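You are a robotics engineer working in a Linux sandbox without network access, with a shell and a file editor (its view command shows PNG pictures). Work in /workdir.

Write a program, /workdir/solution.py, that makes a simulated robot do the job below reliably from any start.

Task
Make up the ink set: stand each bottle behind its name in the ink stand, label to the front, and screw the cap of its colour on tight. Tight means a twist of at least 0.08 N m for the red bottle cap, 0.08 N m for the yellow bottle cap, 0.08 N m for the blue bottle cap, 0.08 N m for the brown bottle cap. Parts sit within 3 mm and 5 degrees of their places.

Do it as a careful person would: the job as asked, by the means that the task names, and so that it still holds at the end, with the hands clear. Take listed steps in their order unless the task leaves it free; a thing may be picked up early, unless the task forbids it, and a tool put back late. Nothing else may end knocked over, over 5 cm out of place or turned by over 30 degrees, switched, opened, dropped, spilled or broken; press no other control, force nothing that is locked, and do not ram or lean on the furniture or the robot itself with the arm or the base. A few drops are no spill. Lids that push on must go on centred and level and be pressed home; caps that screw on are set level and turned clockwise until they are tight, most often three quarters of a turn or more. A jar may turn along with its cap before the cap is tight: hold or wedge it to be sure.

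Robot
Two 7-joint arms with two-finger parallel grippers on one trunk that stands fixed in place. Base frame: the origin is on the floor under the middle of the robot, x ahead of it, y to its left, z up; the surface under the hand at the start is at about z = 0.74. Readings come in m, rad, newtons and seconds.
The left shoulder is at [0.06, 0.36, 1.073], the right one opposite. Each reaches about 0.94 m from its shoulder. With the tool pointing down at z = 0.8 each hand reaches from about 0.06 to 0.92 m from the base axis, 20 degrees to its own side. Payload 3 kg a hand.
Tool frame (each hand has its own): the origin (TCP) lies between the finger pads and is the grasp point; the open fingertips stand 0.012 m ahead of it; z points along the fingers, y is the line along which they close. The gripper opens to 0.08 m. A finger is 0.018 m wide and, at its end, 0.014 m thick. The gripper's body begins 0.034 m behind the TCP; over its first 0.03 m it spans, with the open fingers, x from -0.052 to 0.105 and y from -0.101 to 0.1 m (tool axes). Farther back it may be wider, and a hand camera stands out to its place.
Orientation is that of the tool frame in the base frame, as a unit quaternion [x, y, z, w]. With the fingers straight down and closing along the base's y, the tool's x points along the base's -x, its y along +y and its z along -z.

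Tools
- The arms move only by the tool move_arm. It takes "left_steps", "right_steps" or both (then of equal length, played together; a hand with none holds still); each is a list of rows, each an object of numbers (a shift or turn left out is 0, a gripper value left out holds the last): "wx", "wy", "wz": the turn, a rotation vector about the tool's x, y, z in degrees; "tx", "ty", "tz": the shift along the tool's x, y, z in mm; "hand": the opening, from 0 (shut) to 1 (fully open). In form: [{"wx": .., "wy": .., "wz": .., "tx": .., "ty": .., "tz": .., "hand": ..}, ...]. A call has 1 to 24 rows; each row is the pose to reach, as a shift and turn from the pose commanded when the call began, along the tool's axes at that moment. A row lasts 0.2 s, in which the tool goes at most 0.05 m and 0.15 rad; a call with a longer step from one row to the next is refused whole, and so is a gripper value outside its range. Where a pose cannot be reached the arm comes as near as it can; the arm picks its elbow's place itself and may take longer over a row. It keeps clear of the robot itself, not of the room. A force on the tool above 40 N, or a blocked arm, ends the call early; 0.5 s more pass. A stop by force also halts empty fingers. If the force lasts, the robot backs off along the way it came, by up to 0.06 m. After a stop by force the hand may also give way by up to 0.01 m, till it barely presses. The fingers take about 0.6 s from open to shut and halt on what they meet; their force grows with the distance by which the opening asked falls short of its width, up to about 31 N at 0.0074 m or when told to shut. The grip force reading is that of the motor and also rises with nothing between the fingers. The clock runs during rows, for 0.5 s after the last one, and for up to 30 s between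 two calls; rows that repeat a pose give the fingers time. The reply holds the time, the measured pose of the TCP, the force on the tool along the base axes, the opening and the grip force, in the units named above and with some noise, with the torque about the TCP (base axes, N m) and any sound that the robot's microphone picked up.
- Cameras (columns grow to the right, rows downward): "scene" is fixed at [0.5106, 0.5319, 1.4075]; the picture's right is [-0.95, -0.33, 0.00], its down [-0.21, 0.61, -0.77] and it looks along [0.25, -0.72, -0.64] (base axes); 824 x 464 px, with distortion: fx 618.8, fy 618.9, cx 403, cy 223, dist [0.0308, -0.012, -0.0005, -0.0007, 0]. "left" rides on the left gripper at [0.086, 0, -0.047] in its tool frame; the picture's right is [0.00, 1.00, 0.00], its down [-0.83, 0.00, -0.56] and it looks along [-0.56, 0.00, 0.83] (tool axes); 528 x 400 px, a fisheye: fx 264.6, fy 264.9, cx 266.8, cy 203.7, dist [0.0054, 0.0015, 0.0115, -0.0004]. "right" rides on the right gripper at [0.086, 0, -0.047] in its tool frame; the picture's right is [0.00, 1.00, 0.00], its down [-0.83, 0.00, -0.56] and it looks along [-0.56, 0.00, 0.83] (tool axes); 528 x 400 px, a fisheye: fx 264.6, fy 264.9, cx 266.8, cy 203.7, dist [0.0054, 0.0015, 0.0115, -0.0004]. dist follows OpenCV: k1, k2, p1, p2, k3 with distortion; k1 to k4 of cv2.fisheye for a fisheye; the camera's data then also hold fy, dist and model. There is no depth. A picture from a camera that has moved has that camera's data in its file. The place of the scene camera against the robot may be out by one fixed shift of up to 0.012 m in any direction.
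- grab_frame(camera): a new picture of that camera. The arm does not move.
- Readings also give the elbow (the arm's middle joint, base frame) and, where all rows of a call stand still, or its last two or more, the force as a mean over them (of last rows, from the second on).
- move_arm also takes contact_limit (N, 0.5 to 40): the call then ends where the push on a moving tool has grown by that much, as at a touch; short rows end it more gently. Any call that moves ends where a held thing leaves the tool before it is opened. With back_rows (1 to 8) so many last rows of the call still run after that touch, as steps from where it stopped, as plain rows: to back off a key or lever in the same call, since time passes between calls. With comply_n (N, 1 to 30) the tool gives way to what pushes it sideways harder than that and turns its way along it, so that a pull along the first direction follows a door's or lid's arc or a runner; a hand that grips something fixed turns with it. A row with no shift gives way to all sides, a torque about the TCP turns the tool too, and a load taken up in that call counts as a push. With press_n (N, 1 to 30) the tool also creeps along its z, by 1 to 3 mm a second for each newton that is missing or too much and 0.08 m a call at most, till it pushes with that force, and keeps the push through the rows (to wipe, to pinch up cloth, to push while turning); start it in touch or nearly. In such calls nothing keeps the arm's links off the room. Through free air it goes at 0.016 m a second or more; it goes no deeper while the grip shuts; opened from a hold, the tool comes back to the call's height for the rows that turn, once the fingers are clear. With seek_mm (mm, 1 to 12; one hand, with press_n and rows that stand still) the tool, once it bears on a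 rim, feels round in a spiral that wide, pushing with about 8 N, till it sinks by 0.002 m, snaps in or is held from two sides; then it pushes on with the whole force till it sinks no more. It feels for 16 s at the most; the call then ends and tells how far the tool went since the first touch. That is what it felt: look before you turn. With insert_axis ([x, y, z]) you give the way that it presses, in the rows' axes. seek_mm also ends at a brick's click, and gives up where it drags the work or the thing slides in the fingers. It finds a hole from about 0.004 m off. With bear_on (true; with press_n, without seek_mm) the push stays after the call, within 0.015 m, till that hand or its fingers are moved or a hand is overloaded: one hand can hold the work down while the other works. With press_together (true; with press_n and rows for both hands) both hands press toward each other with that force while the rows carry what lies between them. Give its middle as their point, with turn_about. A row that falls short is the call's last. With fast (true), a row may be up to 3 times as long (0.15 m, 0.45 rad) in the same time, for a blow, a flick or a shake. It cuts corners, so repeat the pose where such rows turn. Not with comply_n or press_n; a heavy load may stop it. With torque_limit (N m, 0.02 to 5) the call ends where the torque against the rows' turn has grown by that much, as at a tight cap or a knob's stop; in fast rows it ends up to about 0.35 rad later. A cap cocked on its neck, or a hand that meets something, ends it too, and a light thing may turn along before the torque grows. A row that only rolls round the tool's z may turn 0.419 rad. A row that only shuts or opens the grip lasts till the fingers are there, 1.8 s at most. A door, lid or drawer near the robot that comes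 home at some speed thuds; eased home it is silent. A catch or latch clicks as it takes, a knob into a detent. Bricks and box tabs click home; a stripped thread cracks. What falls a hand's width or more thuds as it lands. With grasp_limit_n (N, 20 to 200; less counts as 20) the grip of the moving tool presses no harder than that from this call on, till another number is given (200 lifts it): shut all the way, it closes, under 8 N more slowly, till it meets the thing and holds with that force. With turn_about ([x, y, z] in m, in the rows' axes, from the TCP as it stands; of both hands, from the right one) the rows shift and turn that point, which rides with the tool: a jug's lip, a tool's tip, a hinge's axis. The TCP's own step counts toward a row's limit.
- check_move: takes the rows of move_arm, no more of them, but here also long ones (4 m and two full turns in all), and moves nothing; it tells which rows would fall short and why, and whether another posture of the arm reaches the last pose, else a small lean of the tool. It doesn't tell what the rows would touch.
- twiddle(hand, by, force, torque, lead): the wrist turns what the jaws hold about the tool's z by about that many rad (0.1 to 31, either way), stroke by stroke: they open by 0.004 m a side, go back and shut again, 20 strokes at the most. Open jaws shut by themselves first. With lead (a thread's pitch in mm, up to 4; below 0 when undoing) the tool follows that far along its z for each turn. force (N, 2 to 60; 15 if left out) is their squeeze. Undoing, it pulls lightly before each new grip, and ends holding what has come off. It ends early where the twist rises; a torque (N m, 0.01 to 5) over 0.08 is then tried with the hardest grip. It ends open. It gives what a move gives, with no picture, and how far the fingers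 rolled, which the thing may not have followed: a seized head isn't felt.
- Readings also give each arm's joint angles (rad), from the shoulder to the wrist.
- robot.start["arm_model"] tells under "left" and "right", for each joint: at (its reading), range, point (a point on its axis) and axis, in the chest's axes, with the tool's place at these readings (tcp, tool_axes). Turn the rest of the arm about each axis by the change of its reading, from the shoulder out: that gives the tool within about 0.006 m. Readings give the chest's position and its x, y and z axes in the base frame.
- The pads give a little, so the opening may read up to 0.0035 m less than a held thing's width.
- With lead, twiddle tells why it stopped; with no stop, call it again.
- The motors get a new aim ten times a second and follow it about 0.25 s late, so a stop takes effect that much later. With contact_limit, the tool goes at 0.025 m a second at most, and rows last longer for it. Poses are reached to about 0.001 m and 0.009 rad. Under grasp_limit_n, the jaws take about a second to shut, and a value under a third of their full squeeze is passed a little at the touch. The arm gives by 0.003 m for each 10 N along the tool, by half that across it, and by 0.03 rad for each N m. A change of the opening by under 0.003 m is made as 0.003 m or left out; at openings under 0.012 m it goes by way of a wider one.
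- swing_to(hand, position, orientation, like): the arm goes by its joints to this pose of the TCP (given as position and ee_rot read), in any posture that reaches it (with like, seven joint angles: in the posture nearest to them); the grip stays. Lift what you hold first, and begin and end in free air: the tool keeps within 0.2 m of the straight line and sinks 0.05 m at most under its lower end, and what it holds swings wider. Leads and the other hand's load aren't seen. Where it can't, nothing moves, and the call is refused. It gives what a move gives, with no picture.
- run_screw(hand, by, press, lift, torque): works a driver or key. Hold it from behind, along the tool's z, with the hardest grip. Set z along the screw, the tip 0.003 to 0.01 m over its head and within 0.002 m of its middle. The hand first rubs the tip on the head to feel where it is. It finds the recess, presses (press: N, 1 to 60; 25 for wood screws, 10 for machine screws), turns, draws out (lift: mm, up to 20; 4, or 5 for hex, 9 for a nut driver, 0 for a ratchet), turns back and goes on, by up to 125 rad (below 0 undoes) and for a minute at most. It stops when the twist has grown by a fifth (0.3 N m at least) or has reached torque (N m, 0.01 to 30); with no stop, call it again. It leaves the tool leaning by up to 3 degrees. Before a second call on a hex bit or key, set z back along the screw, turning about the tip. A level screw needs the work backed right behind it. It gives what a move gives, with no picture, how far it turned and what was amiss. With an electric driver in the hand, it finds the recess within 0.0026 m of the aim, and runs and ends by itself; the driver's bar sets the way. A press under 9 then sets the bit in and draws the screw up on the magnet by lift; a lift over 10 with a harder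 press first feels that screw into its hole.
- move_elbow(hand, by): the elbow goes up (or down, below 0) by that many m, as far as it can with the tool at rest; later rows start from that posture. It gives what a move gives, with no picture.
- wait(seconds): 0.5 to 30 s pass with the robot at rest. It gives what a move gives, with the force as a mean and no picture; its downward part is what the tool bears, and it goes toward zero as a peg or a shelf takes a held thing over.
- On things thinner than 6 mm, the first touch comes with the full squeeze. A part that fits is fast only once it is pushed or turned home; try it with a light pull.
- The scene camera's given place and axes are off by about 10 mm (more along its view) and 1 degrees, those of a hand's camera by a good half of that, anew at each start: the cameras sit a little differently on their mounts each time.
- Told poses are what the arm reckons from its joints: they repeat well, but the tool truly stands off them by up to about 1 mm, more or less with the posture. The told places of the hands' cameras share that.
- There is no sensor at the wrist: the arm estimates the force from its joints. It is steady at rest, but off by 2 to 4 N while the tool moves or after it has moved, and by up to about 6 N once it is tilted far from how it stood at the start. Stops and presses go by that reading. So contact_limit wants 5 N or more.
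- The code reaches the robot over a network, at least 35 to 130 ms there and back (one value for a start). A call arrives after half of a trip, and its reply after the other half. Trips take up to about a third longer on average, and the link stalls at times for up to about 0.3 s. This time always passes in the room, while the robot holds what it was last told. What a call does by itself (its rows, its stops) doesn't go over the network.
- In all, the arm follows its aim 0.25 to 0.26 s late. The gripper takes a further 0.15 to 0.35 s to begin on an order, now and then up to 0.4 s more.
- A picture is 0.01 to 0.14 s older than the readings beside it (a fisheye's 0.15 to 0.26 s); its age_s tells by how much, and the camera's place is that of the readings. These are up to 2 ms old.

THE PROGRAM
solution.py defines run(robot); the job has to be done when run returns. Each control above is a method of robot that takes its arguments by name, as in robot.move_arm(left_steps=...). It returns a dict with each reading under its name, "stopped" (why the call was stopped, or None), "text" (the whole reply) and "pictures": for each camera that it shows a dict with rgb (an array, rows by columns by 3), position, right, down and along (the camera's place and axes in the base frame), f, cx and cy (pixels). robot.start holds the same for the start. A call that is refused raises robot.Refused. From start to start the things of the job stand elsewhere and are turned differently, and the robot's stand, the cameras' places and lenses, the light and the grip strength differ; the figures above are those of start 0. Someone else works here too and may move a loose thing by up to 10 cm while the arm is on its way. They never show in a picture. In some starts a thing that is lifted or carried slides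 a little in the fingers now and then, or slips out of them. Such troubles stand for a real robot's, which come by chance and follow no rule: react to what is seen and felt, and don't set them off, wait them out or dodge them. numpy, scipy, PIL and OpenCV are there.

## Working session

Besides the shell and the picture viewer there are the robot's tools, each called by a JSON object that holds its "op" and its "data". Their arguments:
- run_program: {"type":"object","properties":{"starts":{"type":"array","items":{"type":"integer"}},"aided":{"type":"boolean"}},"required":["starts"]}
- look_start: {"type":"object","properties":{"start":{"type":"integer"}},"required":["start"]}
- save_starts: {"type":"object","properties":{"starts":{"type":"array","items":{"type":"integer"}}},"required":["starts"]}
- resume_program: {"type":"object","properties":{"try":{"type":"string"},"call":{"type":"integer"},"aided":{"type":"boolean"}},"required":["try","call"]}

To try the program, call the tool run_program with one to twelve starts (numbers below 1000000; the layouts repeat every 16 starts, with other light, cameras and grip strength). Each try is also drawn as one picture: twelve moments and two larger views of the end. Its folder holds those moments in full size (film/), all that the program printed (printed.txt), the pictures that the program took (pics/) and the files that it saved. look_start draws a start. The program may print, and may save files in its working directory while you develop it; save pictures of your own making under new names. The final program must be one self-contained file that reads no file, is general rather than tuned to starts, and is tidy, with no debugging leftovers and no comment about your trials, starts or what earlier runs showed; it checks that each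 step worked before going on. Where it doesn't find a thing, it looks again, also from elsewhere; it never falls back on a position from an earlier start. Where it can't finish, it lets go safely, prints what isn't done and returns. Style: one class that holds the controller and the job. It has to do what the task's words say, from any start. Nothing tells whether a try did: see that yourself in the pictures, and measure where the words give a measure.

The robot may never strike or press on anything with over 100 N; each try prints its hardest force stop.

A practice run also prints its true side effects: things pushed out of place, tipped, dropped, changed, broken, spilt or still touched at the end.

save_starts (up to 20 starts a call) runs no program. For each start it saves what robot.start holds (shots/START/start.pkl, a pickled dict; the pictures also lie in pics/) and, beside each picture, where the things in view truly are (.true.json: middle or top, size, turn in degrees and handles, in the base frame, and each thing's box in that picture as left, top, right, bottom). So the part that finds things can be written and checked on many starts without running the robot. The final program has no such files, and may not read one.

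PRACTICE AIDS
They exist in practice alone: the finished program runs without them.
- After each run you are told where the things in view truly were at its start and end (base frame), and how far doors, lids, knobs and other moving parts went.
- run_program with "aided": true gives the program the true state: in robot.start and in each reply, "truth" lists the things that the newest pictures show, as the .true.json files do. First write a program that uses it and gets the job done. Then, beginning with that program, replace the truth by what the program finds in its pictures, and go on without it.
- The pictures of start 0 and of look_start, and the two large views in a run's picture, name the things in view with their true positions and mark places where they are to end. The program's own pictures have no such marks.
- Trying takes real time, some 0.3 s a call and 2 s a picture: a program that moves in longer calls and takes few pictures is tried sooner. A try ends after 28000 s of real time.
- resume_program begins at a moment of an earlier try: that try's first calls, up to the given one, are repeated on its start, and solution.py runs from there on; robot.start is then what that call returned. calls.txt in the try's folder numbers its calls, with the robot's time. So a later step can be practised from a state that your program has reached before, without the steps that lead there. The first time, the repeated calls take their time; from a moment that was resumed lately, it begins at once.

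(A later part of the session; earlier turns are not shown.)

{"op": "run_program", "data": {"starts": [500,501,502,503,504,505,506,507,508,509,510,511]}}

```text
start 500: the program ran to its end; ended at 797 s after 458 calls; force stops 0; side effects: none; picture: runs/043_start500/film.png
truly, at the start (base frame, m): madder ink bottle middle [0.605, 0.35, 0.775], turned -76.0 degrees; weld ink bottle middle [0.616, 0.178, 0.775], turned -154.0 degrees; woad ink bottle middle [0.67, 0.283, 0.775], turned 68.0 degrees; walnut ink bottle middle [0.803, 0.372, 0.775], turned -100.0 degrees; red bottle cap middle [0.62, -0.06, 0.748], turned -63.0 degrees; yellow bottle cap middle [0.612, 0.05, 0.748], turned -112.0 degrees; blue bottle cap middle [0.755, -0.116, 0.748], turned -41.0 degrees; brown bottle cap middle [0.691, 0.008, 0.748], turned -58.0 degrees; pine brush head middle [0.8, 0.478, 0.786], turned -90.0 degrees; hemp brush head middle [0.8, 0.519, 0.786], turned -90.0 degrees; brush yoke middle [0.67, 0.57, 0.745], turned -87.0 degrees; flax brush head middle [0.8, 0.56, 0.786], turned -90.0 degrees; ink stand middle [0.78, 0.13, 0.754], turned -90.0 degrees; heather brush head middle [0.8, 0.601, 0.786], turned -90.0 degrees; rush brush head middle [0.8, 0.642, 0.786], turned -90.0 degrees
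truly, at the end (base frame, m): madder ink bottle middle [0.78, 0.208, 0.783], turned -91.0 degrees; weld ink bottle middle [0.78, 0.156, 0.783], turned -90.0 degrees; woad ink bottle middle [0.78, 0.104, 0.783], turned -92.0 degrees; walnut ink bottle middle [0.78, 0.052, 0.783], turned -92.0 degrees; red bottle cap middle [0.78, 0.208, 0.813], turned -33.0 degrees; yellow bottle cap middle [0.78, 0.156, 0.813], turned -103.0 degrees; blue bottle cap middle [0.78, 0.104, 0.813], turned -44.0 degrees; brown bottle cap middle [0.78, 0.052, 0.813], turned -80.0 degrees; grooved cheek middle [0.61, -0.535, 0.75], turned -90.0 degrees; grooved cheek middle [0.658, -0.535, 0.75], turned 90.0 degrees; brush yoke middle [0.67, 0.57, 0.745], turned -87.0 degrees; mould divider middle [0.74, -0.465, 0.75], turned -87.0 degrees; mould divider middle [0.74, -0.512, 0.75], turned -92.0 degrees; mould divider middle [0.74, -0.559, 0.75], turned -88.0 degrees; pine brush head middle [0.8, 0.478, 0.786], turned -90.0 degrees; hemp brush head middle [0.8, 0.519, 0.786], turned -90.0 degrees
The ink set is made up.

start 501: the program ran to its end; ended at 854 s after 455 calls; force stops 0; side effects: none; picture: runs/043_start501/film.png
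truly, at the start (base frame, m): madder ink bottle middle [0.595, 0.221, 0.775], turned -78.0 degrees; weld ink bottle middle [0.64, 0.018, 0.775], turned 90.0 degrees; woad ink bottle middle [0.616, 0.125, 0.775], turned -85.0 degrees; walnut ink bottle middle [0.766, 0.24, 0.775], turned -70.0 degrees; red bottle cap middle [0.678, -0.217, 0.748], turned -115.0 degrees; yellow bottle cap middle [0.715, -0.096, 0.748], turned -152.0 degrees; blue bottle cap middle [0.761, -0.201, 0.748], turned -146.0 degrees; brown bottle cap middle [0.616, -0.12, 0.748], turned -62.0 degrees; mould divider middle [0.74, -0.565, 0.75], turned -87.0 degrees; ink stand middle [0.78, 0.03, 0.754], turned -90.0 degrees; grooved cheek middle [0.61, -0.635, 0.75], turned -90.0 degrees
truly, at the end (base frame, m): madder ink bottle middle [0.781, 0.109, 0.783], turned -90.0 degrees; weld ink bottle middle [0.78, 0.057, 0.783], turned -91.0 degrees; woad ink bottle middle [0.78, 0.005, 0.783], turned -92.0 degrees; walnut ink bottle middle [0.78, -0.047, 0.783], turned -92.0 degrees; red bottle cap middle [0.781, 0.109, 0.813], turned -105.0 degrees; yellow bottle cap middle [0.78, 0.057, 0.813], turned 177.0 degrees; blue bottle cap middle [0.78, 0.005, 0.813], turned -113.0 degrees; brown bottle cap middle [0.78, -0.047, 0.813], turned -64.0 degrees; brush yoke middle [0.67, 0.47, 0.745], turned -87.0 degrees; grooved cheek middle [0.61, -0.635, 0.75], turned -90.0 degrees; grooved cheek middle [0.658, -0.635, 0.75], turned 90.0 degrees; mould divider middle [0.74, -0.565, 0.75], turned -87.0 degrees; flax brush head middle [0.8, 0.46, 0.786], turned -90.0 degrees; heather brush head middle [0.8, 0.501, 0.786], turned -90.0 degrees; hemp brush head middle [0.8, 0.419, 0.786], turned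 -90.0 degrees; rush brush head middle [0.8, 0.542, 0.786], turned -90.0 degrees
The ink set is made up.

start 502: the program ran to its end; ended at 803 s after 442 calls; force stops 0; side effects: none; picture: runs/043_start502/film.png
truly, at the start (base frame, m): madder ink bottle middle [0.64, 0.274, 0.775], turned -63.0 degrees; weld ink bottle middle [0.63, 0.062, 0.775], turned 86.0 degrees; woad ink bottle middle [0.555, 0.076, 0.775], turned -57.0 degrees; walnut ink bottle middle [0.618, 0.152, 0.775], turned -63.0 degrees; red bottle cap middle [0.728, -0.161, 0.748], turned 138.0 degrees; yellow bottle cap middle [0.603, -0.01, 0.748], turned -32.0 degrees; blue bottle cap middle [0.561, -0.149, 0.748], turned -42.0 degrees; brown bottle cap middle [0.631, -0.157, 0.748], turned -88.0 degrees; pine brush head middle [0.75, 0.378, 0.786], turned -90.0 degrees; hemp brush head middle [0.75, 0.419, 0.786], turned -90.0 degrees; brush yoke middle [0.62, 0.47, 0.745], turned -87.0 degrees; flax brush head middle [0.75, 0.46, 0.786], turned -90.0 degrees; heather brush head middle [0.75, 0.501, 0.786], turned -90.0 degrees; ink stand middle [0.73, 0.03, 0.754], turned -90.0 degrees; rush brush head middle [0.75, 0.542, 0.786], turned -90.0 degrees; ink set leaflet middle [0.898, -0.025, 0.873], turned -85.0 degrees
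truly, at the end (base frame, m): madder ink bottle middle [0.73, 0.109, 0.783], turned -92.0 degrees; weld ink bottle middle [0.73, 0.057, 0.783], turned -91.0 degrees; woad ink bottle middle [0.73, 0.005, 0.783], turned -92.0 degrees; walnut ink bottle middle [0.73, -0.047, 0.783], turned -92.0 degrees; red bottle cap middle [0.73, 0.109, 0.813], turned -142.0 degrees; yellow bottle cap middle [0.73, 0.057, 0.813], turned -24.0 degrees; blue bottle cap middle [0.73, 0.005, 0.813], turned -34.0 degrees; brown bottle cap middle [0.73, -0.047, 0.813], turned -81.0 degrees; brush yoke middle [0.62, 0.47, 0.745], turned -87.0 degrees; grooved cheek middle [0.56, -0.635, 0.75], turned -90.0 degrees; grooved cheek middle [0.608, -0.635, 0.75], turned 90.0 degrees; flax brush head middle [0.75, 0.46, 0.786], turned -90.0 degrees; heather brush head middle [0.75, 0.501, 0.786], turned -90.0 degrees; mould divider middle [0.69, -0.565, 0.75], turned -87.0 degrees; hemp brush head middle [0.75, 0.419, 0.786], turned -90.0 degrees; rush brush head middle [0.75, 0.542, 0.786], turned -90.0 degrees
The ink set is made up.

start 503: the program ran to its end; ended at 872 s after 504 calls; force stops 0; side effects: none; picture: runs/043_start503/film.png
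truly, at the start (base frame, m): madder ink bottle middle [0.771, 0.314, 0.775], turned -107.0 degrees; weld ink bottle middle [0.738, 0.083, 0.775], turned -97.0 degrees; woad ink bottle middle [0.684, 0.223, 0.775], turned -108.0 degrees; walnut ink bottle middle [0.842, 0.288, 0.775], turned -31.0 degrees; red bottle cap middle [0.799, -0.156, 0.748], turned 117.0 degrees; yellow bottle cap middle [0.736, -0.069, 0.748], turned 17.0 degrees; blue bottle cap middle [0.793, -0.23, 0.748], turned 31.0 degrees; brown bottle cap middle [0.677, -0.169, 0.748], turned -114.0 degrees; brush yoke middle [0.72, 0.47, 0.745], turned -87.0 degrees; ink stand middle [0.83, 0.03, 0.754], turned -90.0 degrees; pine brush head middle [0.85, 0.378, 0.786], turned -90.0 degrees
truly, at the end (base frame, m): madder ink bottle middle [0.83, 0.109, 0.783], turned -92.0 degrees; weld ink bottle middle [0.83, 0.057, 0.783], turned -92.0 degrees; woad ink bottle middle [0.83, 0.005, 0.783], turned -92.0 degrees; walnut ink bottle middle [0.83, -0.047, 0.783], turned -92.0 degrees; red bottle cap middle [0.83, 0.109, 0.813], turned 86.0 degrees; yellow bottle cap middle [0.83, 0.057, 0.813], turned 5.0 degrees; blue bottle cap middle [0.83, 0.005, 0.813], turned 49.0 degrees; brown bottle cap middle [0.83, -0.047, 0.813], turned -116.0 degrees; grooved cheek middle [0.66, -0.635, 0.75], turned -90.0 degrees; brush yoke middle [0.72, 0.47, 0.745], turned -87.0 degrees; grooved cheek middle [0.708, -0.635, 0.75], turned 90.0 degrees; mould divider middle [0.79, -0.565, 0.75], turned -87.0 degrees; flax brush head middle [0.85, 0.46, 0.786], turned -90.0 degrees; heather brush head middle [0.85, 0.501, 0.786], turned -90.0 degrees; mould divider middle [0.79, -0.612, 0.75], turned -92.0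 degrees; hemp brush head middle [0.85, 0.419, 0.786], turned -90.0 degrees
The ink set is made up.

start 504: the program ran to its end; ended at 824 s after 474 calls; force stops 0; side effects: none; picture: runs/043_start504/film.png
truly, at the start (base frame, m): madder ink bottle middle [0.601, 0.28, 0.775], turned -64.0 degrees; weld ink bottle middle [0.619, 0.034, 0.775], turned -90.0 degrees; woad ink bottle middle [0.707, 0.152, 0.775], turned -158.0 degrees; walnut ink bottle middle [0.678, 0.302, 0.775], turned -113.0 degrees; red bottle cap middle [0.674, -0.159, 0.748], turned -79.0 degrees; yellow bottle cap middle [0.697, 0.016, 0.748], turned 152.0 degrees; blue bottle cap middle [0.817, -0.134, 0.748], turned -107.0 degrees; brown bottle cap middle [0.645, -0.066, 0.748], turned -60.0 degrees; brush yoke middle [0.67, 0.52, 0.745], turned -87.0 degrees; pine brush head middle [0.8, 0.428, 0.786], turned -90.0 degrees; hemp brush head middle [0.8, 0.469, 0.786], turned -90.0 degrees; flax brush head middle [0.8, 0.51, 0.786], turned -90.0 degrees; ink stand middle [0.78, 0.08, 0.754], turned -90.0 degrees; heather brush head middle [0.8, 0.551, 0.786], turned -90.0 degrees; mould divider middle [0.74, -0.515, 0.75], turned -87.0 degrees; rush brush head middle [0.8, 0.592, 0.786], turned -90.0 degrees
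truly, at the end (base frame, m): madder ink bottle middle [0.78, 0.158, 0.783], turned -92.0 degrees; weld ink bottle middle [0.78, 0.106, 0.783], turned -92.0 degrees; woad ink bottle middle [0.78, 0.054, 0.783], turned -92.0 degrees; walnut ink bottle middle [0.78, 0.002, 0.783], turned -92.0 degrees; red bottle cap middle [0.78, 0.158, 0.813], turned -61.0 degrees; yellow bottle cap middle [0.78, 0.106, 0.813], turned 131.0 degrees; blue bottle cap middle [0.78, 0.054, 0.813], turned -99.0 degrees; brown bottle cap middle [0.78, 0.002, 0.813], turned -62.0 degrees; grooved cheek middle [0.61, -0.585, 0.75], turned -90.0 degrees; brush yoke middle [0.67, 0.52, 0.745], turned -87.0 degrees; grooved cheek middle [0.658, -0.585, 0.75], turned 90.0 degrees; mould divider middle [0.74, -0.515, 0.75], turned -87.0 degrees; mould divider middle [0.74, -0.562, 0.75], turned -92.0 degrees; hemp brush head middle [0.8, 0.469, 0.786], turned -90.0 degrees; flax brush head middle [0.8, 0.51, 0.786], turned -90.0 degrees; pine brush head middle [0.8, 0.428, 0.786], turned -90.0 degrees
The ink set is made up.

start 505: the program ran to its end; ended at 846 s after 462 calls; force stops 0; side effects: none; picture: runs/043_start505/film.png
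truly, at the start (base frame, m): madder ink bottle middle [0.738, 0.264, 0.775], turned 104.0 degrees; weld ink bottle middle [0.594, 0.071, 0.775], turned -171.0 degrees; woad ink bottle middle [0.586, 0.157, 0.775], turned -71.0 degrees; walnut ink bottle middle [0.729, 0.185, 0.775], turned -138.0 degrees; red bottle cap middle [0.54, -0.23, 0.748], turned -81.0 degrees; yellow bottle cap middle [0.622, -0.065, 0.748], turned 94.0 degrees; blue bottle cap middle [0.691, -0.271, 0.748], turned -46.0 degrees; brown bottle cap middle [0.57, -0.108, 0.748], turned -76.0 degrees; pine brush head middle [0.75, 0.328, 0.786], turned -90.0 degrees; hemp brush head middle [0.75, 0.369, 0.786], turned -90.0 degrees; brush yoke middle [0.62, 0.42, 0.745], turned -87.0 degrees; flax brush head middle [0.75, 0.41, 0.786], turned -90.0 degrees; ink stand middle [0.73, -0.02, 0.754], turned -90.0 degrees; heather brush head middle [0.75, 0.451, 0.786], turned -90.0 degrees; rush brush head middle [0.75, 0.492, 0.786], turned -90.0 degrees; ink set leaflet middle [0.91, -0.001, 0.873], turned -82.0 degrees
truly, at the end (base frame, m): madder ink bottle middle [0.73, 0.058, 0.783], turned -92.0 degrees; weld ink bottle middle [0.73, 0.006, 0.783], turned -92.0 degrees; woad ink bottle middle [0.73, -0.045, 0.783], turned -90.0 degrees; walnut ink bottle middle [0.73, -0.098, 0.783], turned -92.0 degrees; red bottle cap middle [0.73, 0.058, 0.813], turned -73.0 degrees; yellow bottle cap middle [0.73, 0.006, 0.813], turned 102.0 degrees; blue bottle cap middle [0.73, -0.045, 0.813], turned -27.0 degrees; brown bottle cap middle [0.73, -0.098, 0.813], turned -88.0 degrees; brush yoke middle [0.62, 0.42, 0.745], turned -87.0 degrees; rush brush head middle [0.75, 0.492, 0.786],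 turned -90.0 degrees; heather brush head middle [0.75, 0.451, 0.786], turned -90.0 degrees; flax brush head middle [0.75, 0.41, 0.786], turned -90.0 degrees; grooved cheek middle [0.56, -0.685, 0.75], turned -90.0 degrees; hemp brush head middle [0.75, 0.369, 0.786], turned -90.0 degrees; grooved cheek middle [0.608, -0.685, 0.75], turned 90.0 degrees; mould divider middle [0.69, -0.615, 0.75], turned -87.0 degrees
The ink set is made up.

start 506: the program ran to its end; ended at 838 s after 464 calls; force stops 0; side effects: none; picture: runs/043_start506/film.png
truly, at the start (base frame, m): madder ink bottle middle [0.735, 0.281, 0.775], turned -71.0 degrees; weld ink bottle middle [0.674, -0.01, 0.775], turned -103.0 degrees; woad ink bottle middle [0.65, 0.148, 0.775], turned 40.0 degrees; walnut ink bottle middle [0.82, 0.231, 0.775], turned -90.0 degrees; red bottle cap middle [0.6, -0.161, 0.748], turned -115.0 degrees; yellow bottle cap middle [0.692, -0.146, 0.748], turned 71.0 degrees; blue bottle cap middle [0.752, -0.259, 0.748], turned -95.0 degrees; brown bottle cap middle [0.644, -0.218, 0.748], turned -64.0 degrees; brush yoke middle [0.67, 0.42, 0.745], turned -87.0 degrees; pine brush head middle [0.8, 0.328, 0.786], turned -90.0 degrees; hemp brush head middle [0.8, 0.369, 0.786], turned -90.0 degrees; flax brush head middle [0.8, 0.41, 0.786], turned -90.0 degrees; ink stand middle [0.78, -0.02, 0.754], turned -90.0 degrees; heather brush head middle [0.8, 0.451, 0.786], turned -90.0 degrees; rush brush head middle [0.8, 0.492, 0.786], turned -90.0 degrees
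truly, at the end (base frame, m): madder ink bottle middle [0.78, 0.058, 0.783], turned -92.0 degrees; weld ink bottle middle [0.78, 0.006, 0.783], turned -91.0 degrees; woad ink bottle middle [0.78, -0.046, 0.783], turned -92.0 degrees; walnut ink bottle middle [0.78, -0.098, 0.783], turned -92.0 degrees; red bottle cap middle [0.78, 0.058, 0.813], turned -96.0 degrees; yellow bottle cap middle [0.78, 0.006, 0.813], turned 78.0 degrees; blue bottle cap middle [0.78, -0.046, 0.813], turned -86.0 degrees; brown bottle cap middle [0.78, -0.098, 0.813], turned -37.0 degrees; brush yoke middle [0.67, 0.42, 0.745], turned -87.0 degrees; grooved cheek middle [0.61, -0.685, 0.75], turned -90.0 degrees; grooved cheek middle [0.658, -0.685, 0.75], turned 90.0 degrees; rush brush head middle [0.8, 0.492, 0.786], turned -90.0 degrees; heather brush head middle [0.8, 0.451, 0.786], turned -90.0 degrees; flax brush head middle [0.8, 0.41, 0.786], turned -90.0 degrees; mould divider middle [0.74, -0.615, 0.75], turned -87.0 degrees; hemp brush head middle [0.8, 0.369, 0.786], turned -90.0 degrees
The ink set is made up.

start 507: the program ran to its end; ended at 805 s after 443 calls; force stops 0; side effects: none; picture: runs/043_start507/film.png
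truly, at the start (base frame, m): madder ink bottle middle [0.692, 0.36, 0.775], turned -110.0 degrees; weld ink bottle middle [0.7, 0.142, 0.775], turned 102.0 degrees; woad ink bottle middle [0.66, 0.254, 0.775], turned -92.0 degrees; walnut ink bottle middle [0.724, 0.25, 0.775], turned -108.0 degrees; red bottle cap middle [0.64, -0.197, 0.748], turned -86.0 degrees; yellow bottle cap middle [0.665, 0.038, 0.748], turned -65.0 degrees; blue bottle cap middle [0.721, -0.121, 0.748], turned -122.0 degrees; brown bottle cap middle [0.627, -0.022, 0.748], turned -94.0 degrees; brush yoke middle [0.67, 0.52, 0.745], turned -87.0 degrees; pine brush head middle [0.8, 0.428, 0.786], turned -90.0 degrees; ink stand middle [0.78, 0.08, 0.754], turned -90.0 degrees; hemp brush head middle [0.8, 0.469, 0.786], turned -90.0 degrees
truly, at the end (base frame, m): madder ink bottle middle [0.78, 0.158, 0.783], turned -92.0 degrees; weld ink bottle middle [0.78, 0.106, 0.783], turned -92.0 degrees; woad ink bottle middle [0.78, 0.054, 0.783], turned -92.0 degrees; walnut ink bottle middle [0.78, 0.002, 0.783], turned -92.0 degrees; red bottle cap middle [0.78, 0.158, 0.813], turned -67.0 degrees; yellow bottle cap middle [0.78, 0.106, 0.813], turned -67.0 degrees; blue bottle cap middle [0.78, 0.054, 0.813], turned -103.0 degrees; brown bottle cap middle [0.78, 0.002, 0.813], turned -95.0 degrees; grooved cheek middle [0.61, -0.585, 0.75], turned -90.0 degrees; brush yoke middle [0.67, 0.52, 0.745], turned -87.0 degrees; grooved cheek middle [0.658, -0.585, 0.75], turned 90.0 degrees; mould divider middle [0.74, -0.515, 0.75], turned -87.0 degrees; mould divider middle [0.74, -0.562, 0.75], turned -92.0 degrees; hemp brush head middle [0.8, 0.469, 0.786], turned -90.0 degrees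; flax brush head middle [0.8, 0.51, 0.786], turned -90.0 degrees; pine brush head middle [0.8, 0.428, 0.786], turned -90.0 degrees
The ink set is made up.

start 508: the program ran to its end; ended at 1472 s after 920 calls; force stops 0; side effects: none; picture: runs/043_start508/film.png
truly, at the start (base frame, m): madder ink bottle middle [0.72, 0.286, 0.775], turned -82.0 degrees; weld ink bottle middle [0.784, 0.037, 0.775], turned 145.0 degrees; woad ink bottle middle [0.706, 0.167, 0.775], turned 29.0 degrees; walnut ink bottle middle [0.82, 0.186, 0.775], turned -58.0 degrees; red bottle cap middle [0.698, -0.221, 0.748], turned -116.0 degrees; yellow bottle cap middle [0.825, -0.143, 0.748], turned -105.0 degrees; blue bottle cap middle [0.702, -0.061, 0.748], turned -105.0 degrees; brown bottle cap middle [0.809, -0.09, 0.748], turned -110.0 degrees; ink stand middle [0.88, 0.03, 0.754], turned -90.0 degrees
truly, at the end (base frame, m): madder ink bottle middle [0.881, 0.108, 0.783], turned -90.0 degrees; weld ink bottle middle [0.88, 0.056, 0.783], turned -92.0 degrees; woad ink bottle middle [0.88, 0.004, 0.783], turned -92.0 degrees; walnut ink bottle middle [0.88, -0.048, 0.783], turned -92.0 degrees; red bottle cap middle [0.881, 0.108, 0.813], turned -96.0 degrees; yellow bottle cap middle [0.88, 0.056, 0.813], turned -107.0 degrees; blue bottle cap middle [0.88, 0.004, 0.813], turned -97.0 degrees; brown bottle cap middle [0.88, -0.048, 0.813], turned -62.0 degrees; grooved cheek middle [0.71, -0.635, 0.75], turned -90.0 degrees; brush yoke middle [0.77, 0.47, 0.745], turned -87.0 degrees; grooved cheek middle [0.758, -0.635, 0.75], turned 90.0 degrees
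The ink set is made up.

start 509: the program ran to its end; ended at 833 s after 485 calls; force stops 0; side effects: none; picture: runs/043_start509/film.png
truly, at the start (base frame, m): madder ink bottle middle [0.605, 0.345, 0.775], turned 37.0 degrees; weld ink bottle middle [0.55, 0.034, 0.775], turned -122.0 degrees; woad ink bottle middle [0.631, 0.199, 0.775], turned -122.0 degrees; walnut ink bottle middle [0.734, 0.272, 0.775], turned -107.0 degrees; red bottle cap middle [0.629, -0.177, 0.748], turned -53.0 degrees; yellow bottle cap middle [0.627, 0.054, 0.748], turned 144.0 degrees; blue bottle cap middle [0.659, -0.037, 0.748], turned -118.0 degrees; brown bottle cap middle [0.561, -0.094, 0.748], turned -116.0 degrees; ink stand middle [0.73, 0.08, 0.754], turned -90.0 degrees; brush yoke middle [0.62, 0.52, 0.745], turned -87.0 degrees; pine brush head middle [0.75, 0.428, 0.786], turned -90.0 degrees; ink set leaflet middle [0.9, 0.046, 0.873], turned -94.0 degrees; hemp brush head middle [0.75, 0.469, 0.786], turned -90.0 degrees; mould divider middle [0.69, -0.515, 0.75], turned -87.0 degrees; flax brush head middle [0.75, 0.51, 0.786], turned -90.0 degrees
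truly, at the end (base frame, m): madder ink bottle middle [0.73, 0.159, 0.783], turned -92.0 degrees; weld ink bottle middle [0.73, 0.107, 0.783], turned -92.0 degrees; woad ink bottle middle [0.73, 0.055, 0.783], turned -92.0 degrees; walnut ink bottle middle [0.73, 0.003, 0.783], turned -92.0 degrees; red bottle cap middle [0.73, 0.159, 0.813], turned -35.0 degrees; yellow bottle cap middle [0.73, 0.107, 0.813], turned 143.0 degrees; blue bottle cap middle [0.73, 0.055, 0.813], turned -110.0 degrees; brown bottle cap middle [0.73, 0.003, 0.813], turned -118.0 degrees; grooved cheek middle [0.56, -0.585, 0.75], turned -90.0 degrees; grooved cheek middle [0.608, -0.585, 0.75], turned 90.0 degrees; mould divider middle [0.69, -0.515, 0.75], turned -87.0 degrees; hemp brush head middle [0.75, 0.469, 0.786], turned -90.0 degrees; flax brush head middle [0.75, 0.51, 0.786], turned -90.0 degrees; pine brush head middle [0.75, 0.428, 0.786], turned -90.0 degrees; mould divider middle [0.69, -0.562, 0.75], turned -92.0 degrees; mould divider middle [0.69, -0.609, 0.75], turned -88.0 degrees
The ink set is made up.

start 510: the program ran to its end; ended at 784 s after 437 calls; force stops 0; side effects: none; picture: runs/043_start510/film.png
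truly, at the start (base frame, m): madder ink bottle middle [0.654, 0.148, 0.775], turned -67.0 degrees; weld ink bottle middle [0.667, -0.014, 0.775], turned -16.0 degrees; woad ink bottle middle [0.711, 0.051, 0.775], turned -68.0 degrees; walnut ink bottle middle [0.752, 0.16, 0.775], turned -98.0 degrees; red bottle cap middle [0.62, -0.232, 0.748], turned 45.0 degrees; yellow bottle cap middle [0.709, -0.091, 0.748], turned -24.0 degrees; blue bottle cap middle [0.65, -0.161, 0.748], turned 116.0 degrees; brown bottle cap middle [0.702, -0.299, 0.748], turned -115.0 degrees; brush yoke middle [0.67, 0.37, 0.745], turned -87.0 degrees; pine brush head middle [0.8, 0.278, 0.786], turned -90.0 degrees; hemp brush head middle [0.8, 0.319, 0.786], turned -90.0 degrees; flax brush head middle [0.8, 0.36, 0.786], turned -90.0 degrees; heather brush head middle [0.8, 0.401, 0.786], turned -90.0 degrees; ink stand middle [0.78, -0.07, 0.754], turned -90.0 degrees; rush brush head middle [0.8, 0.442, 0.786], turned -90.0 degrees
truly, at the end (base frame, m): madder ink bottle middle [0.78, 0.008, 0.783], turned -92.0 degrees; weld ink bottle middle [0.78, -0.044, 0.783], turned -92.0 degrees; woad ink bottle middle [0.78, -0.096, 0.783], turned -92.0 degrees; walnut ink bottle middle [0.78, -0.148, 0.783], turned -92.0 degrees; red bottle cap middle [0.78, 0.008, 0.813], turned 63.0 degrees; yellow bottle cap middle [0.78, -0.044, 0.813], turned -6.0 degrees; blue bottle cap middle [0.78, -0.096, 0.813], turned 114.0 degrees; brown bottle cap middle [0.78, -0.148, 0.813], turned -107.0 degrees; brush yoke middle [0.67, 0.37, 0.745], turned -87.0 degrees; rush brush head middle [0.8, 0.442, 0.786], turned -90.0 degrees; heather brush head middle [0.8, 0.401, 0.786], turned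 -90.0 degrees; grooved cheek middle [0.61, -0.735, 0.75], turned -90.0 degrees; flax brush head middle [0.8, 0.36, 0.786], turned -90.0 degrees; grooved cheek middle [0.658, -0.735, 0.75], turned 90.0 degrees; mould divider middle [0.74, -0.665, 0.75], turned -87.0 degrees; hemp brush head middle [0.8, 0.319, 0.786], turned -90.0 degrees
The ink set is made up.

start 511: the program ran to its end; ended at 761 s after 429 calls; force stops 0; side effects: none; picture: runs/043_start511/film.png
truly, at the start (base frame, m): madder ink bottle middle [0.702, 0.283, 0.775], turned -79.0 degrees; weld ink bottle middle [0.668, -0.006, 0.775], turned -117.0 degrees; woad ink bottle middle [0.693, 0.126, 0.775], turned -90.0 degrees; walnut ink bottle middle [0.758, 0.215, 0.775], turned -85.0 degrees; red bottle cap middle [0.598, -0.081, 0.748], turned -87.0 degrees; yellow bottle cap middle [0.603, -0.014, 0.748], turned 153.0 degrees; blue bottle cap middle [0.714, -0.09, 0.748], turned -50.0 degrees; brown bottle cap middle [0.737, -0.174, 0.748], turned -125.0 degrees; pine brush head middle [0.8, 0.378, 0.786], turned -90.0 degrees; hemp brush head middle [0.8, 0.419, 0.786], turned -90.0 degrees; brush yoke middle [0.67, 0.47, 0.745], turned -87.0 degrees; ink stand middle [0.78, 0.03, 0.754], turned -90.0 degrees; flax brush head middle [0.8, 0.46, 0.786], turned -90.0 degrees; heather brush head middle [0.8, 0.501, 0.786], turned -90.0 degrees; ink set leaflet middle [0.95, 0.142, 0.873], turned -87.0 degrees
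truly, at the end (base frame, m): madder ink bottle middle [0.78, 0.108, 0.783], turned -92.0 degrees; weld ink bottle middle [0.78, 0.056, 0.783], turned -92.0 degrees; woad ink bottle middle [0.78, 0.004, 0.783], turned -91.0 degrees; walnut ink bottle middle [0.78, -0.048, 0.783], turned -90.0 degrees; red bottle cap middle [0.78, 0.108, 0.813], turned -69.0 degrees; yellow bottle cap middle [0.78, 0.056, 0.813], turned 159.0 degrees; blue bottle cap middle [0.78, 0.004, 0.813], turned -31.0 degrees; brown bottle cap middle [0.78, -0.048, 0.813], turned -126.0 degrees; brush yoke middle [0.67, 0.47, 0.745], turned -87.0 degrees; grooved cheek middle [0.61, -0.635, 0.75], turned -90.0 degrees; grooved cheek middle [0.658, -0.635, 0.75], turned 90.0 degrees; mould divider middle [0.74, -0.565, 0.75], turned -87.0 degrees; flax brush head middle [0.8, 0.46, 0.786], turned -90.0 degrees; heather brush head middle [0.8, 0.501, 0.786], turned -90.0 degrees; hemp brush head middle [0.8, 0.419, 0.786], turned -90.0 degrees; rush brush head middle [0.8, 0.542, 0.786], turned -90.0 degrees
The ink set is made up.
```

```bash
cd /workdir && md5sum solution.py && wc -l solution.py && ls runs | tail -15 && ls runs/043_start508
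```

```text
426f59b44fb966a68d67b4f10ab1a90c  solution.py
1648 solution.py
042_start477
042_start478
042_start479
043_start500
043_start501
043_start502
043_start503
043_start504
043_start505
043_start506
043_start507
043_start508
043_start509
043_start510
043_start511
calls.txt
film
film.png
pics
printed.txt
solution.py
```

{"op": "run_program", "data": {"starts": [512,513,514,515]}}

```text
start 512: the program ran to its end; ended at 924 s after 539 calls; force stops 0; side effects: none; picture: runs/044_start512/film.png
truly, at the start (base frame, m): madder ink bottle middle [0.744, 0.178, 0.775], turned -94.0 degrees; weld ink bottle middle [0.694, -0.018, 0.775], turned 112.0 degrees; woad ink bottle middle [0.675, 0.059, 0.775], turned -84.0 degrees; walnut ink bottle middle [0.821, 0.181, 0.775], turned 19.0 degrees; red bottle cap middle [0.698, -0.299, 0.748], turned -114.0 degrees; yellow bottle cap middle [0.702, -0.152, 0.748], turned 76.0 degrees; blue bottle cap middle [0.78, -0.23, 0.748], turned -58.0 degrees; brown bottle cap middle [0.753, -0.144, 0.748], turned -75.0 degrees; pine brush head middle [0.85, 0.278, 0.786], turned -90.0 degrees; hemp brush head middle [0.85, 0.319, 0.786], turned -90.0 degrees; brush yoke middle [0.72, 0.37, 0.745], turned -87.0 degrees; flax brush head middle [0.85, 0.36, 0.786], turned -90.0 degrees; ink stand middle [0.83, -0.07, 0.754], turned -90.0 degrees; heather brush head middle [0.85, 0.401, 0.786], turned -90.0 degrees; ink set leaflet middle [1.017, 0.039, 0.873], turned -85.0 degrees; rush brush head middle [0.85, 0.442, 0.786], turned -90.0 degrees
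truly, at the end (base frame, m): madder ink bottle middle [0.83, 0.008, 0.783], turned -92.0 degrees; weld ink bottle middle [0.83, -0.044, 0.783], turned -91.0 degrees; woad ink bottle middle [0.83, -0.096, 0.783], turned -92.0 degrees; walnut ink bottle middle [0.83, -0.148, 0.783], turned -92.0 degrees; red bottle cap middle [0.83, 0.008, 0.813], turned -95.0 degrees; yellow bottle cap middle [0.83, -0.044, 0.813], turned 75.0 degrees; blue bottle cap middle [0.83, -0.096, 0.813], turned -69.0 degrees; brown bottle cap middle [0.83, -0.148, 0.813], turned -57.0 degrees; brush yoke middle [0.72, 0.37, 0.745], turned -87.0 degrees; grooved cheek middle [0.66, -0.735, 0.75], turned -90.0 degrees; rush brush head middle [0.85, 0.442, 0.786], turned -90.0 degrees; heather brush head middle [0.85, 0.401, 0.786], turned -90.0 degrees; grooved cheek middle [0.708, -0.735, 0.75], turned 90.0 degrees
The ink set is made up.

start 513: the program ran to its end; ended at 792 s after 447 calls; force stops 0; side effects: none; picture: runs/044_start513/film.png
truly, at the start (base frame, m): madder ink bottle middle [0.656, 0.204, 0.775], turned -70.0 degrees; weld ink bottle middle [0.659, 0.025, 0.775], turned -104.0 degrees; woad ink bottle middle [0.635, 0.119, 0.775], turned -73.0 degrees; walnut ink bottle middle [0.712, 0.109, 0.775], turned -77.0 degrees; red bottle cap middle [0.55, -0.242, 0.748], turned -66.0 degrees; yellow bottle cap middle [0.622, -0.162, 0.748], turned -98.0 degrees; blue bottle cap middle [0.709, -0.253, 0.748], turned -107.0 degrees; brown bottle cap middle [0.661, -0.208, 0.748], turned -91.0 degrees; pine brush head middle [0.75, 0.278, 0.786], turned -90.0 degrees; hemp brush head middle [0.75, 0.319, 0.786], turned -90.0 degrees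; flax brush head middle [0.75, 0.36, 0.786], turned -90.0 degrees; brush yoke middle [0.62, 0.37, 0.745], turned -87.0 degrees; ink stand middle [0.73, -0.07, 0.754], turned -90.0 degrees; heather brush head middle [0.75, 0.401, 0.786], turned -90.0 degrees; ink set leaflet middle [0.893, -0.029, 0.873], turned -94.0 degrees; rush brush head middle [0.75, 0.442, 0.786], turned -90.0 degrees
truly, at the end (base frame, m): madder ink bottle middle [0.73, 0.008, 0.783], turned -92.0 degrees; weld ink bottle middle [0.73, -0.044, 0.783], turned -92.0 degrees; woad ink bottle middle [0.73, -0.096, 0.783], turned -92.0 degrees; walnut ink bottle middle [0.73, -0.148, 0.783], turned -92.0 degrees; red bottle cap middle [0.73, 0.008, 0.813], turned -48.0 degrees; yellow bottle cap middle [0.73, -0.044, 0.813], turned -91.0 degrees; blue bottle cap middle [0.73, -0.096, 0.813], turned -129.0 degrees; brown bottle cap middle [0.73, -0.148, 0.813], turned -81.0 degrees; brush yoke middle [0.62, 0.37, 0.745], turned -87.0 degrees; rush brush head middle [0.75, 0.442, 0.786], turned -90.0 degrees; heather brush head middle [0.75, 0.401, 0.786], turned -90.0 degrees; flax brush head middle [0.75, 0.36, 0.786], turned -90.0 degrees; hemp brush head middle [0.75, 0.319, 0.786], turned -90.0 degrees; grooved cheek middle [0.56, -0.735, 0.75], turned -90.0 degrees; mould divider middle [0.69, -0.665, 0.75], turned -87.0 degrees; grooved cheek middle [0.608, -0.735, 0.75], turned 90.0 degrees
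The ink set is made up.

start 514: the program ran to its end; ended at 904 s after 516 calls; force stops 0; side effects: none; picture: runs/044_start514/film.png
truly, at the start (base frame, m): madder ink bottle middle [0.769, 0.318, 0.775], turned -76.0 degrees; weld ink bottle middle [0.738, 0.098, 0.775], turned 107.0 degrees; woad ink bottle middle [0.647, 0.09, 0.775], turned -112.0 degrees; walnut ink bottle middle [0.67, 0.167, 0.775], turned -23.0 degrees; red bottle cap middle [0.664, -0.126, 0.748], turned -110.0 degrees; yellow bottle cap middle [0.671, 0.001, 0.748], turned 108.0 degrees; blue bottle cap middle [0.822, -0.198, 0.748], turned -55.0 degrees; brown bottle cap middle [0.741, -0.054, 0.748], turned -122.0 degrees; pine brush head middle [0.85, 0.378, 0.786], turned -90.0 degrees; brush yoke middle [0.72, 0.47, 0.745], turned -87.0 degrees; hemp brush head middle [0.85, 0.419, 0.786], turned -90.0 degrees; ink stand middle [0.83, 0.03, 0.754], turned -90.0 degrees; flax brush head middle [0.85, 0.46, 0.786], turned -90.0 degrees; heather brush head middle [0.85, 0.501, 0.786], turned -90.0 degrees; rush brush head middle [0.85, 0.542, 0.786], turned -90.0 degrees
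truly, at the end (base frame, m): madder ink bottle middle [0.83, 0.108, 0.783], turned -92.0 degrees; weld ink bottle middle [0.83, 0.056, 0.783], turned -92.0 degrees; woad ink bottle middle [0.83, 0.004, 0.783], turned -92.0 degrees; walnut ink bottle middle [0.83, -0.048, 0.783], turned -92.0 degrees; red bottle cap middle [0.83, 0.108, 0.813], turned -92.0 degrees; yellow bottle cap middle [0.83, 0.056, 0.813], turned 117.0 degrees; blue bottle cap middle [0.83, 0.004, 0.813], turned -36.0 degrees; brown bottle cap middle [0.83, -0.048, 0.813], turned -116.0 degrees; grooved cheek middle [0.66, -0.635, 0.75], turned -90.0 degrees; brush yoke middle [0.72, 0.47, 0.745], turned -87.0 degrees; grooved cheek middle [0.708, -0.635, 0.75], turned 90.0 degrees; mould divider middle [0.79, -0.565, 0.75], turned -87.0 degrees; flax brush head middle [0.85, 0.46, 0.786], turned -90.0 degrees; heather brush head middle [0.85, 0.501, 0.786], turned -90.0 degrees; mould divider middle [0.79, -0.612, 0.75], turned -92.0 degrees; hemp brush head middle [0.85, 0.419, 0.786], turned -90.0 degrees
The ink set is made up.

start 515: the program ran to its end; ended at 815 s after 443 calls; force stops 0; side effects: none; picture: runs/044_start515/film.png
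truly, at the start (base frame, m): madder ink bottle middle [0.627, 0.294, 0.775], turned 61.0 degrees; weld ink bottle middle [0.664, 0.088, 0.775], turned -2.0 degrees; woad ink bottle middle [0.696, 0.241, 0.775], turned -74.0 degrees; walnut ink bottle middle [0.792, 0.208, 0.775], turned -83.0 degrees; red bottle cap middle [0.592, -0.136, 0.748], turned -122.0 degrees; yellow bottle cap middle [0.614, 0.032, 0.748], turned -63.0 degrees; blue bottle cap middle [0.621, -0.212, 0.748], turned 28.0 degrees; brown bottle cap middle [0.695, -0.067, 0.748], turned 133.0 degrees; ink stand middle [0.78, 0.03, 0.754], turned -90.0 degrees; brush yoke middle [0.67, 0.47, 0.745], turned -87.0 degrees; pine brush head middle [0.8, 0.378, 0.786], turned -90.0 degrees; hemp brush head middle [0.8, 0.419, 0.786], turned -90.0 degrees
truly, at the end (base frame, m): madder ink bottle middle [0.78, 0.108, 0.783], turned -92.0 degrees; weld ink bottle middle [0.78, 0.056, 0.783], turned -92.0 degrees; woad ink bottle middle [0.78, 0.004, 0.783], turned -92.0 degrees; walnut ink bottle middle [0.78, -0.048, 0.783], turned -92.0 degrees; red bottle cap middle [0.78, 0.108, 0.813], turned -103.0 degrees; yellow bottle cap middle [0.78, 0.056, 0.813], turned -55.0 degrees; blue bottle cap middle [0.78, 0.004, 0.813], turned 47.0 degrees; brown bottle cap middle [0.78, -0.048, 0.813], turned 132.0 degrees; brush yoke middle [0.67, 0.47, 0.745], turned -87.0 degrees; grooved cheek middle [0.61, -0.635, 0.75], turned -90.0 degrees; grooved cheek middle [0.658, -0.635, 0.75], turned 90.0 degrees; mould divider middle [0.74, -0.565, 0.75], turned -87.0 degrees; flax brush head middle [0.8, 0.46, 0.786], turned -90.0 degrees; heather brush head middle [0.8, 0.501, 0.786], turned -90.0 degrees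; hemp brush head middle [0.8, 0.419, 0.786], turned -90.0 degrees; rush brush head middle [0.8, 0.542, 0.786], turned -90.0 degrees
The ink set is made up.
```

View /workdir/runs/044_start512/film.png

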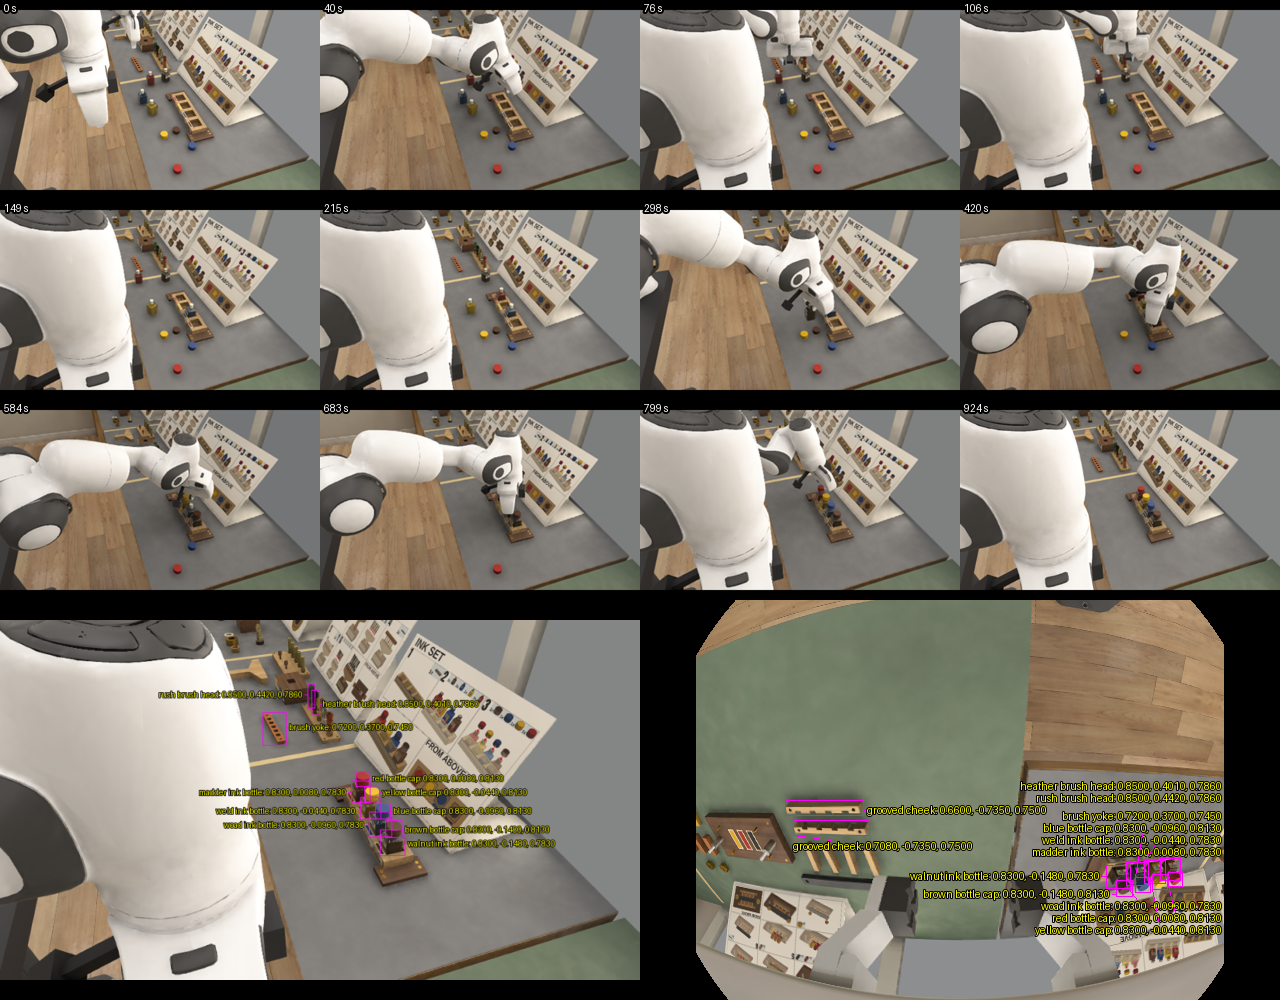

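```bash
cd /workdir && head -30 runs/044_start512/calls.txt | cut -c1-220; echo; for d in runs/043_* runs/044_*; do echo "$d $(wc -l < $d/calls.txt) $(ls $d/pics | grep -c png) $(cat $d/printed.txt | tr '\n' '|')"; done; ls runs/044_start512/pics | head -20; ls runs/042_start467; grep -n -i "slip" runs/042_start467/printed.txt | head
```

```text
1 3.0 s move_arm
2 4.0 s swing_to
3 7.8 s move_arm
4 8.9 s swing_to
5 11.7 s move_arm
6 11.7 s grab_frame
7 15.1 s move_arm
8 15.8 s swing_to
9 18.8 s move_arm
10 18.8 s grab_frame
11 22.2 s move_arm
12 22.9 s swing_to
13 23.9 s move_arm
14 28.0 s move_arm
15 28.0 s grab_frame
16 29.6 s move_arm
17 31.9 s move_arm
18 32.0 s grab_frame
19 33.6 s move_arm
20 35.9 s move_arm
21 36.0 s grab_frame
22 37.3 s move_arm
23 40.5 s move_arm
24 40.5 s grab_frame
25 45.1 s move_arm
26 46.0 s swing_to
27 47.3 s move_arm
28 51.6 s move_arm
29 51.7 s grab_frame
30 53.1 s move_arm

runs/043_start500 458 73 The ink set is made up.|
runs/043_start501 455 65 The ink set is made up.|
runs/043_start502 442 64 The ink set is made up.|
runs/043_start503 504 66 The ink set is made up.|
runs/043_start504 474 63 The ink set is made up.|
runs/043_start505 462 70 The ink set is made up.|
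runs/043_start506 464 71 The ink set is made up.|
runs/043_start507 443 63 The ink set is made up.|
runs/043_start508 920 80 The ink set is made up.|
runs/043_start509 485 67 The ink set is made up.|
runs/043_start510 437 67 The ink set is made up.|
runs/043_start511 429 61 The ink set is made up.|
runs/044_start512 539 73 The ink set is made up.|
runs/044_start513 447 63 The ink set is made up.|
runs/044_start514 516 65 The ink set is made up.|
runs/044_start515 443 65 The ink set is made up.|
000_left.json
000_left.png
000_right.json
000_right.png
000_scene.json
000_scene.png
007_left.json
007_left.png
012_right.json
012_right.png
019_right.json
019_right.png
022_right.json
022_right.png
026_right.json
026_right.png
030_right.json
030_right.png
037_left.json
037_left.png
calls.txt
film
film.png
log.pkl
pics
printed.txt
solution.py
trace.txt
```

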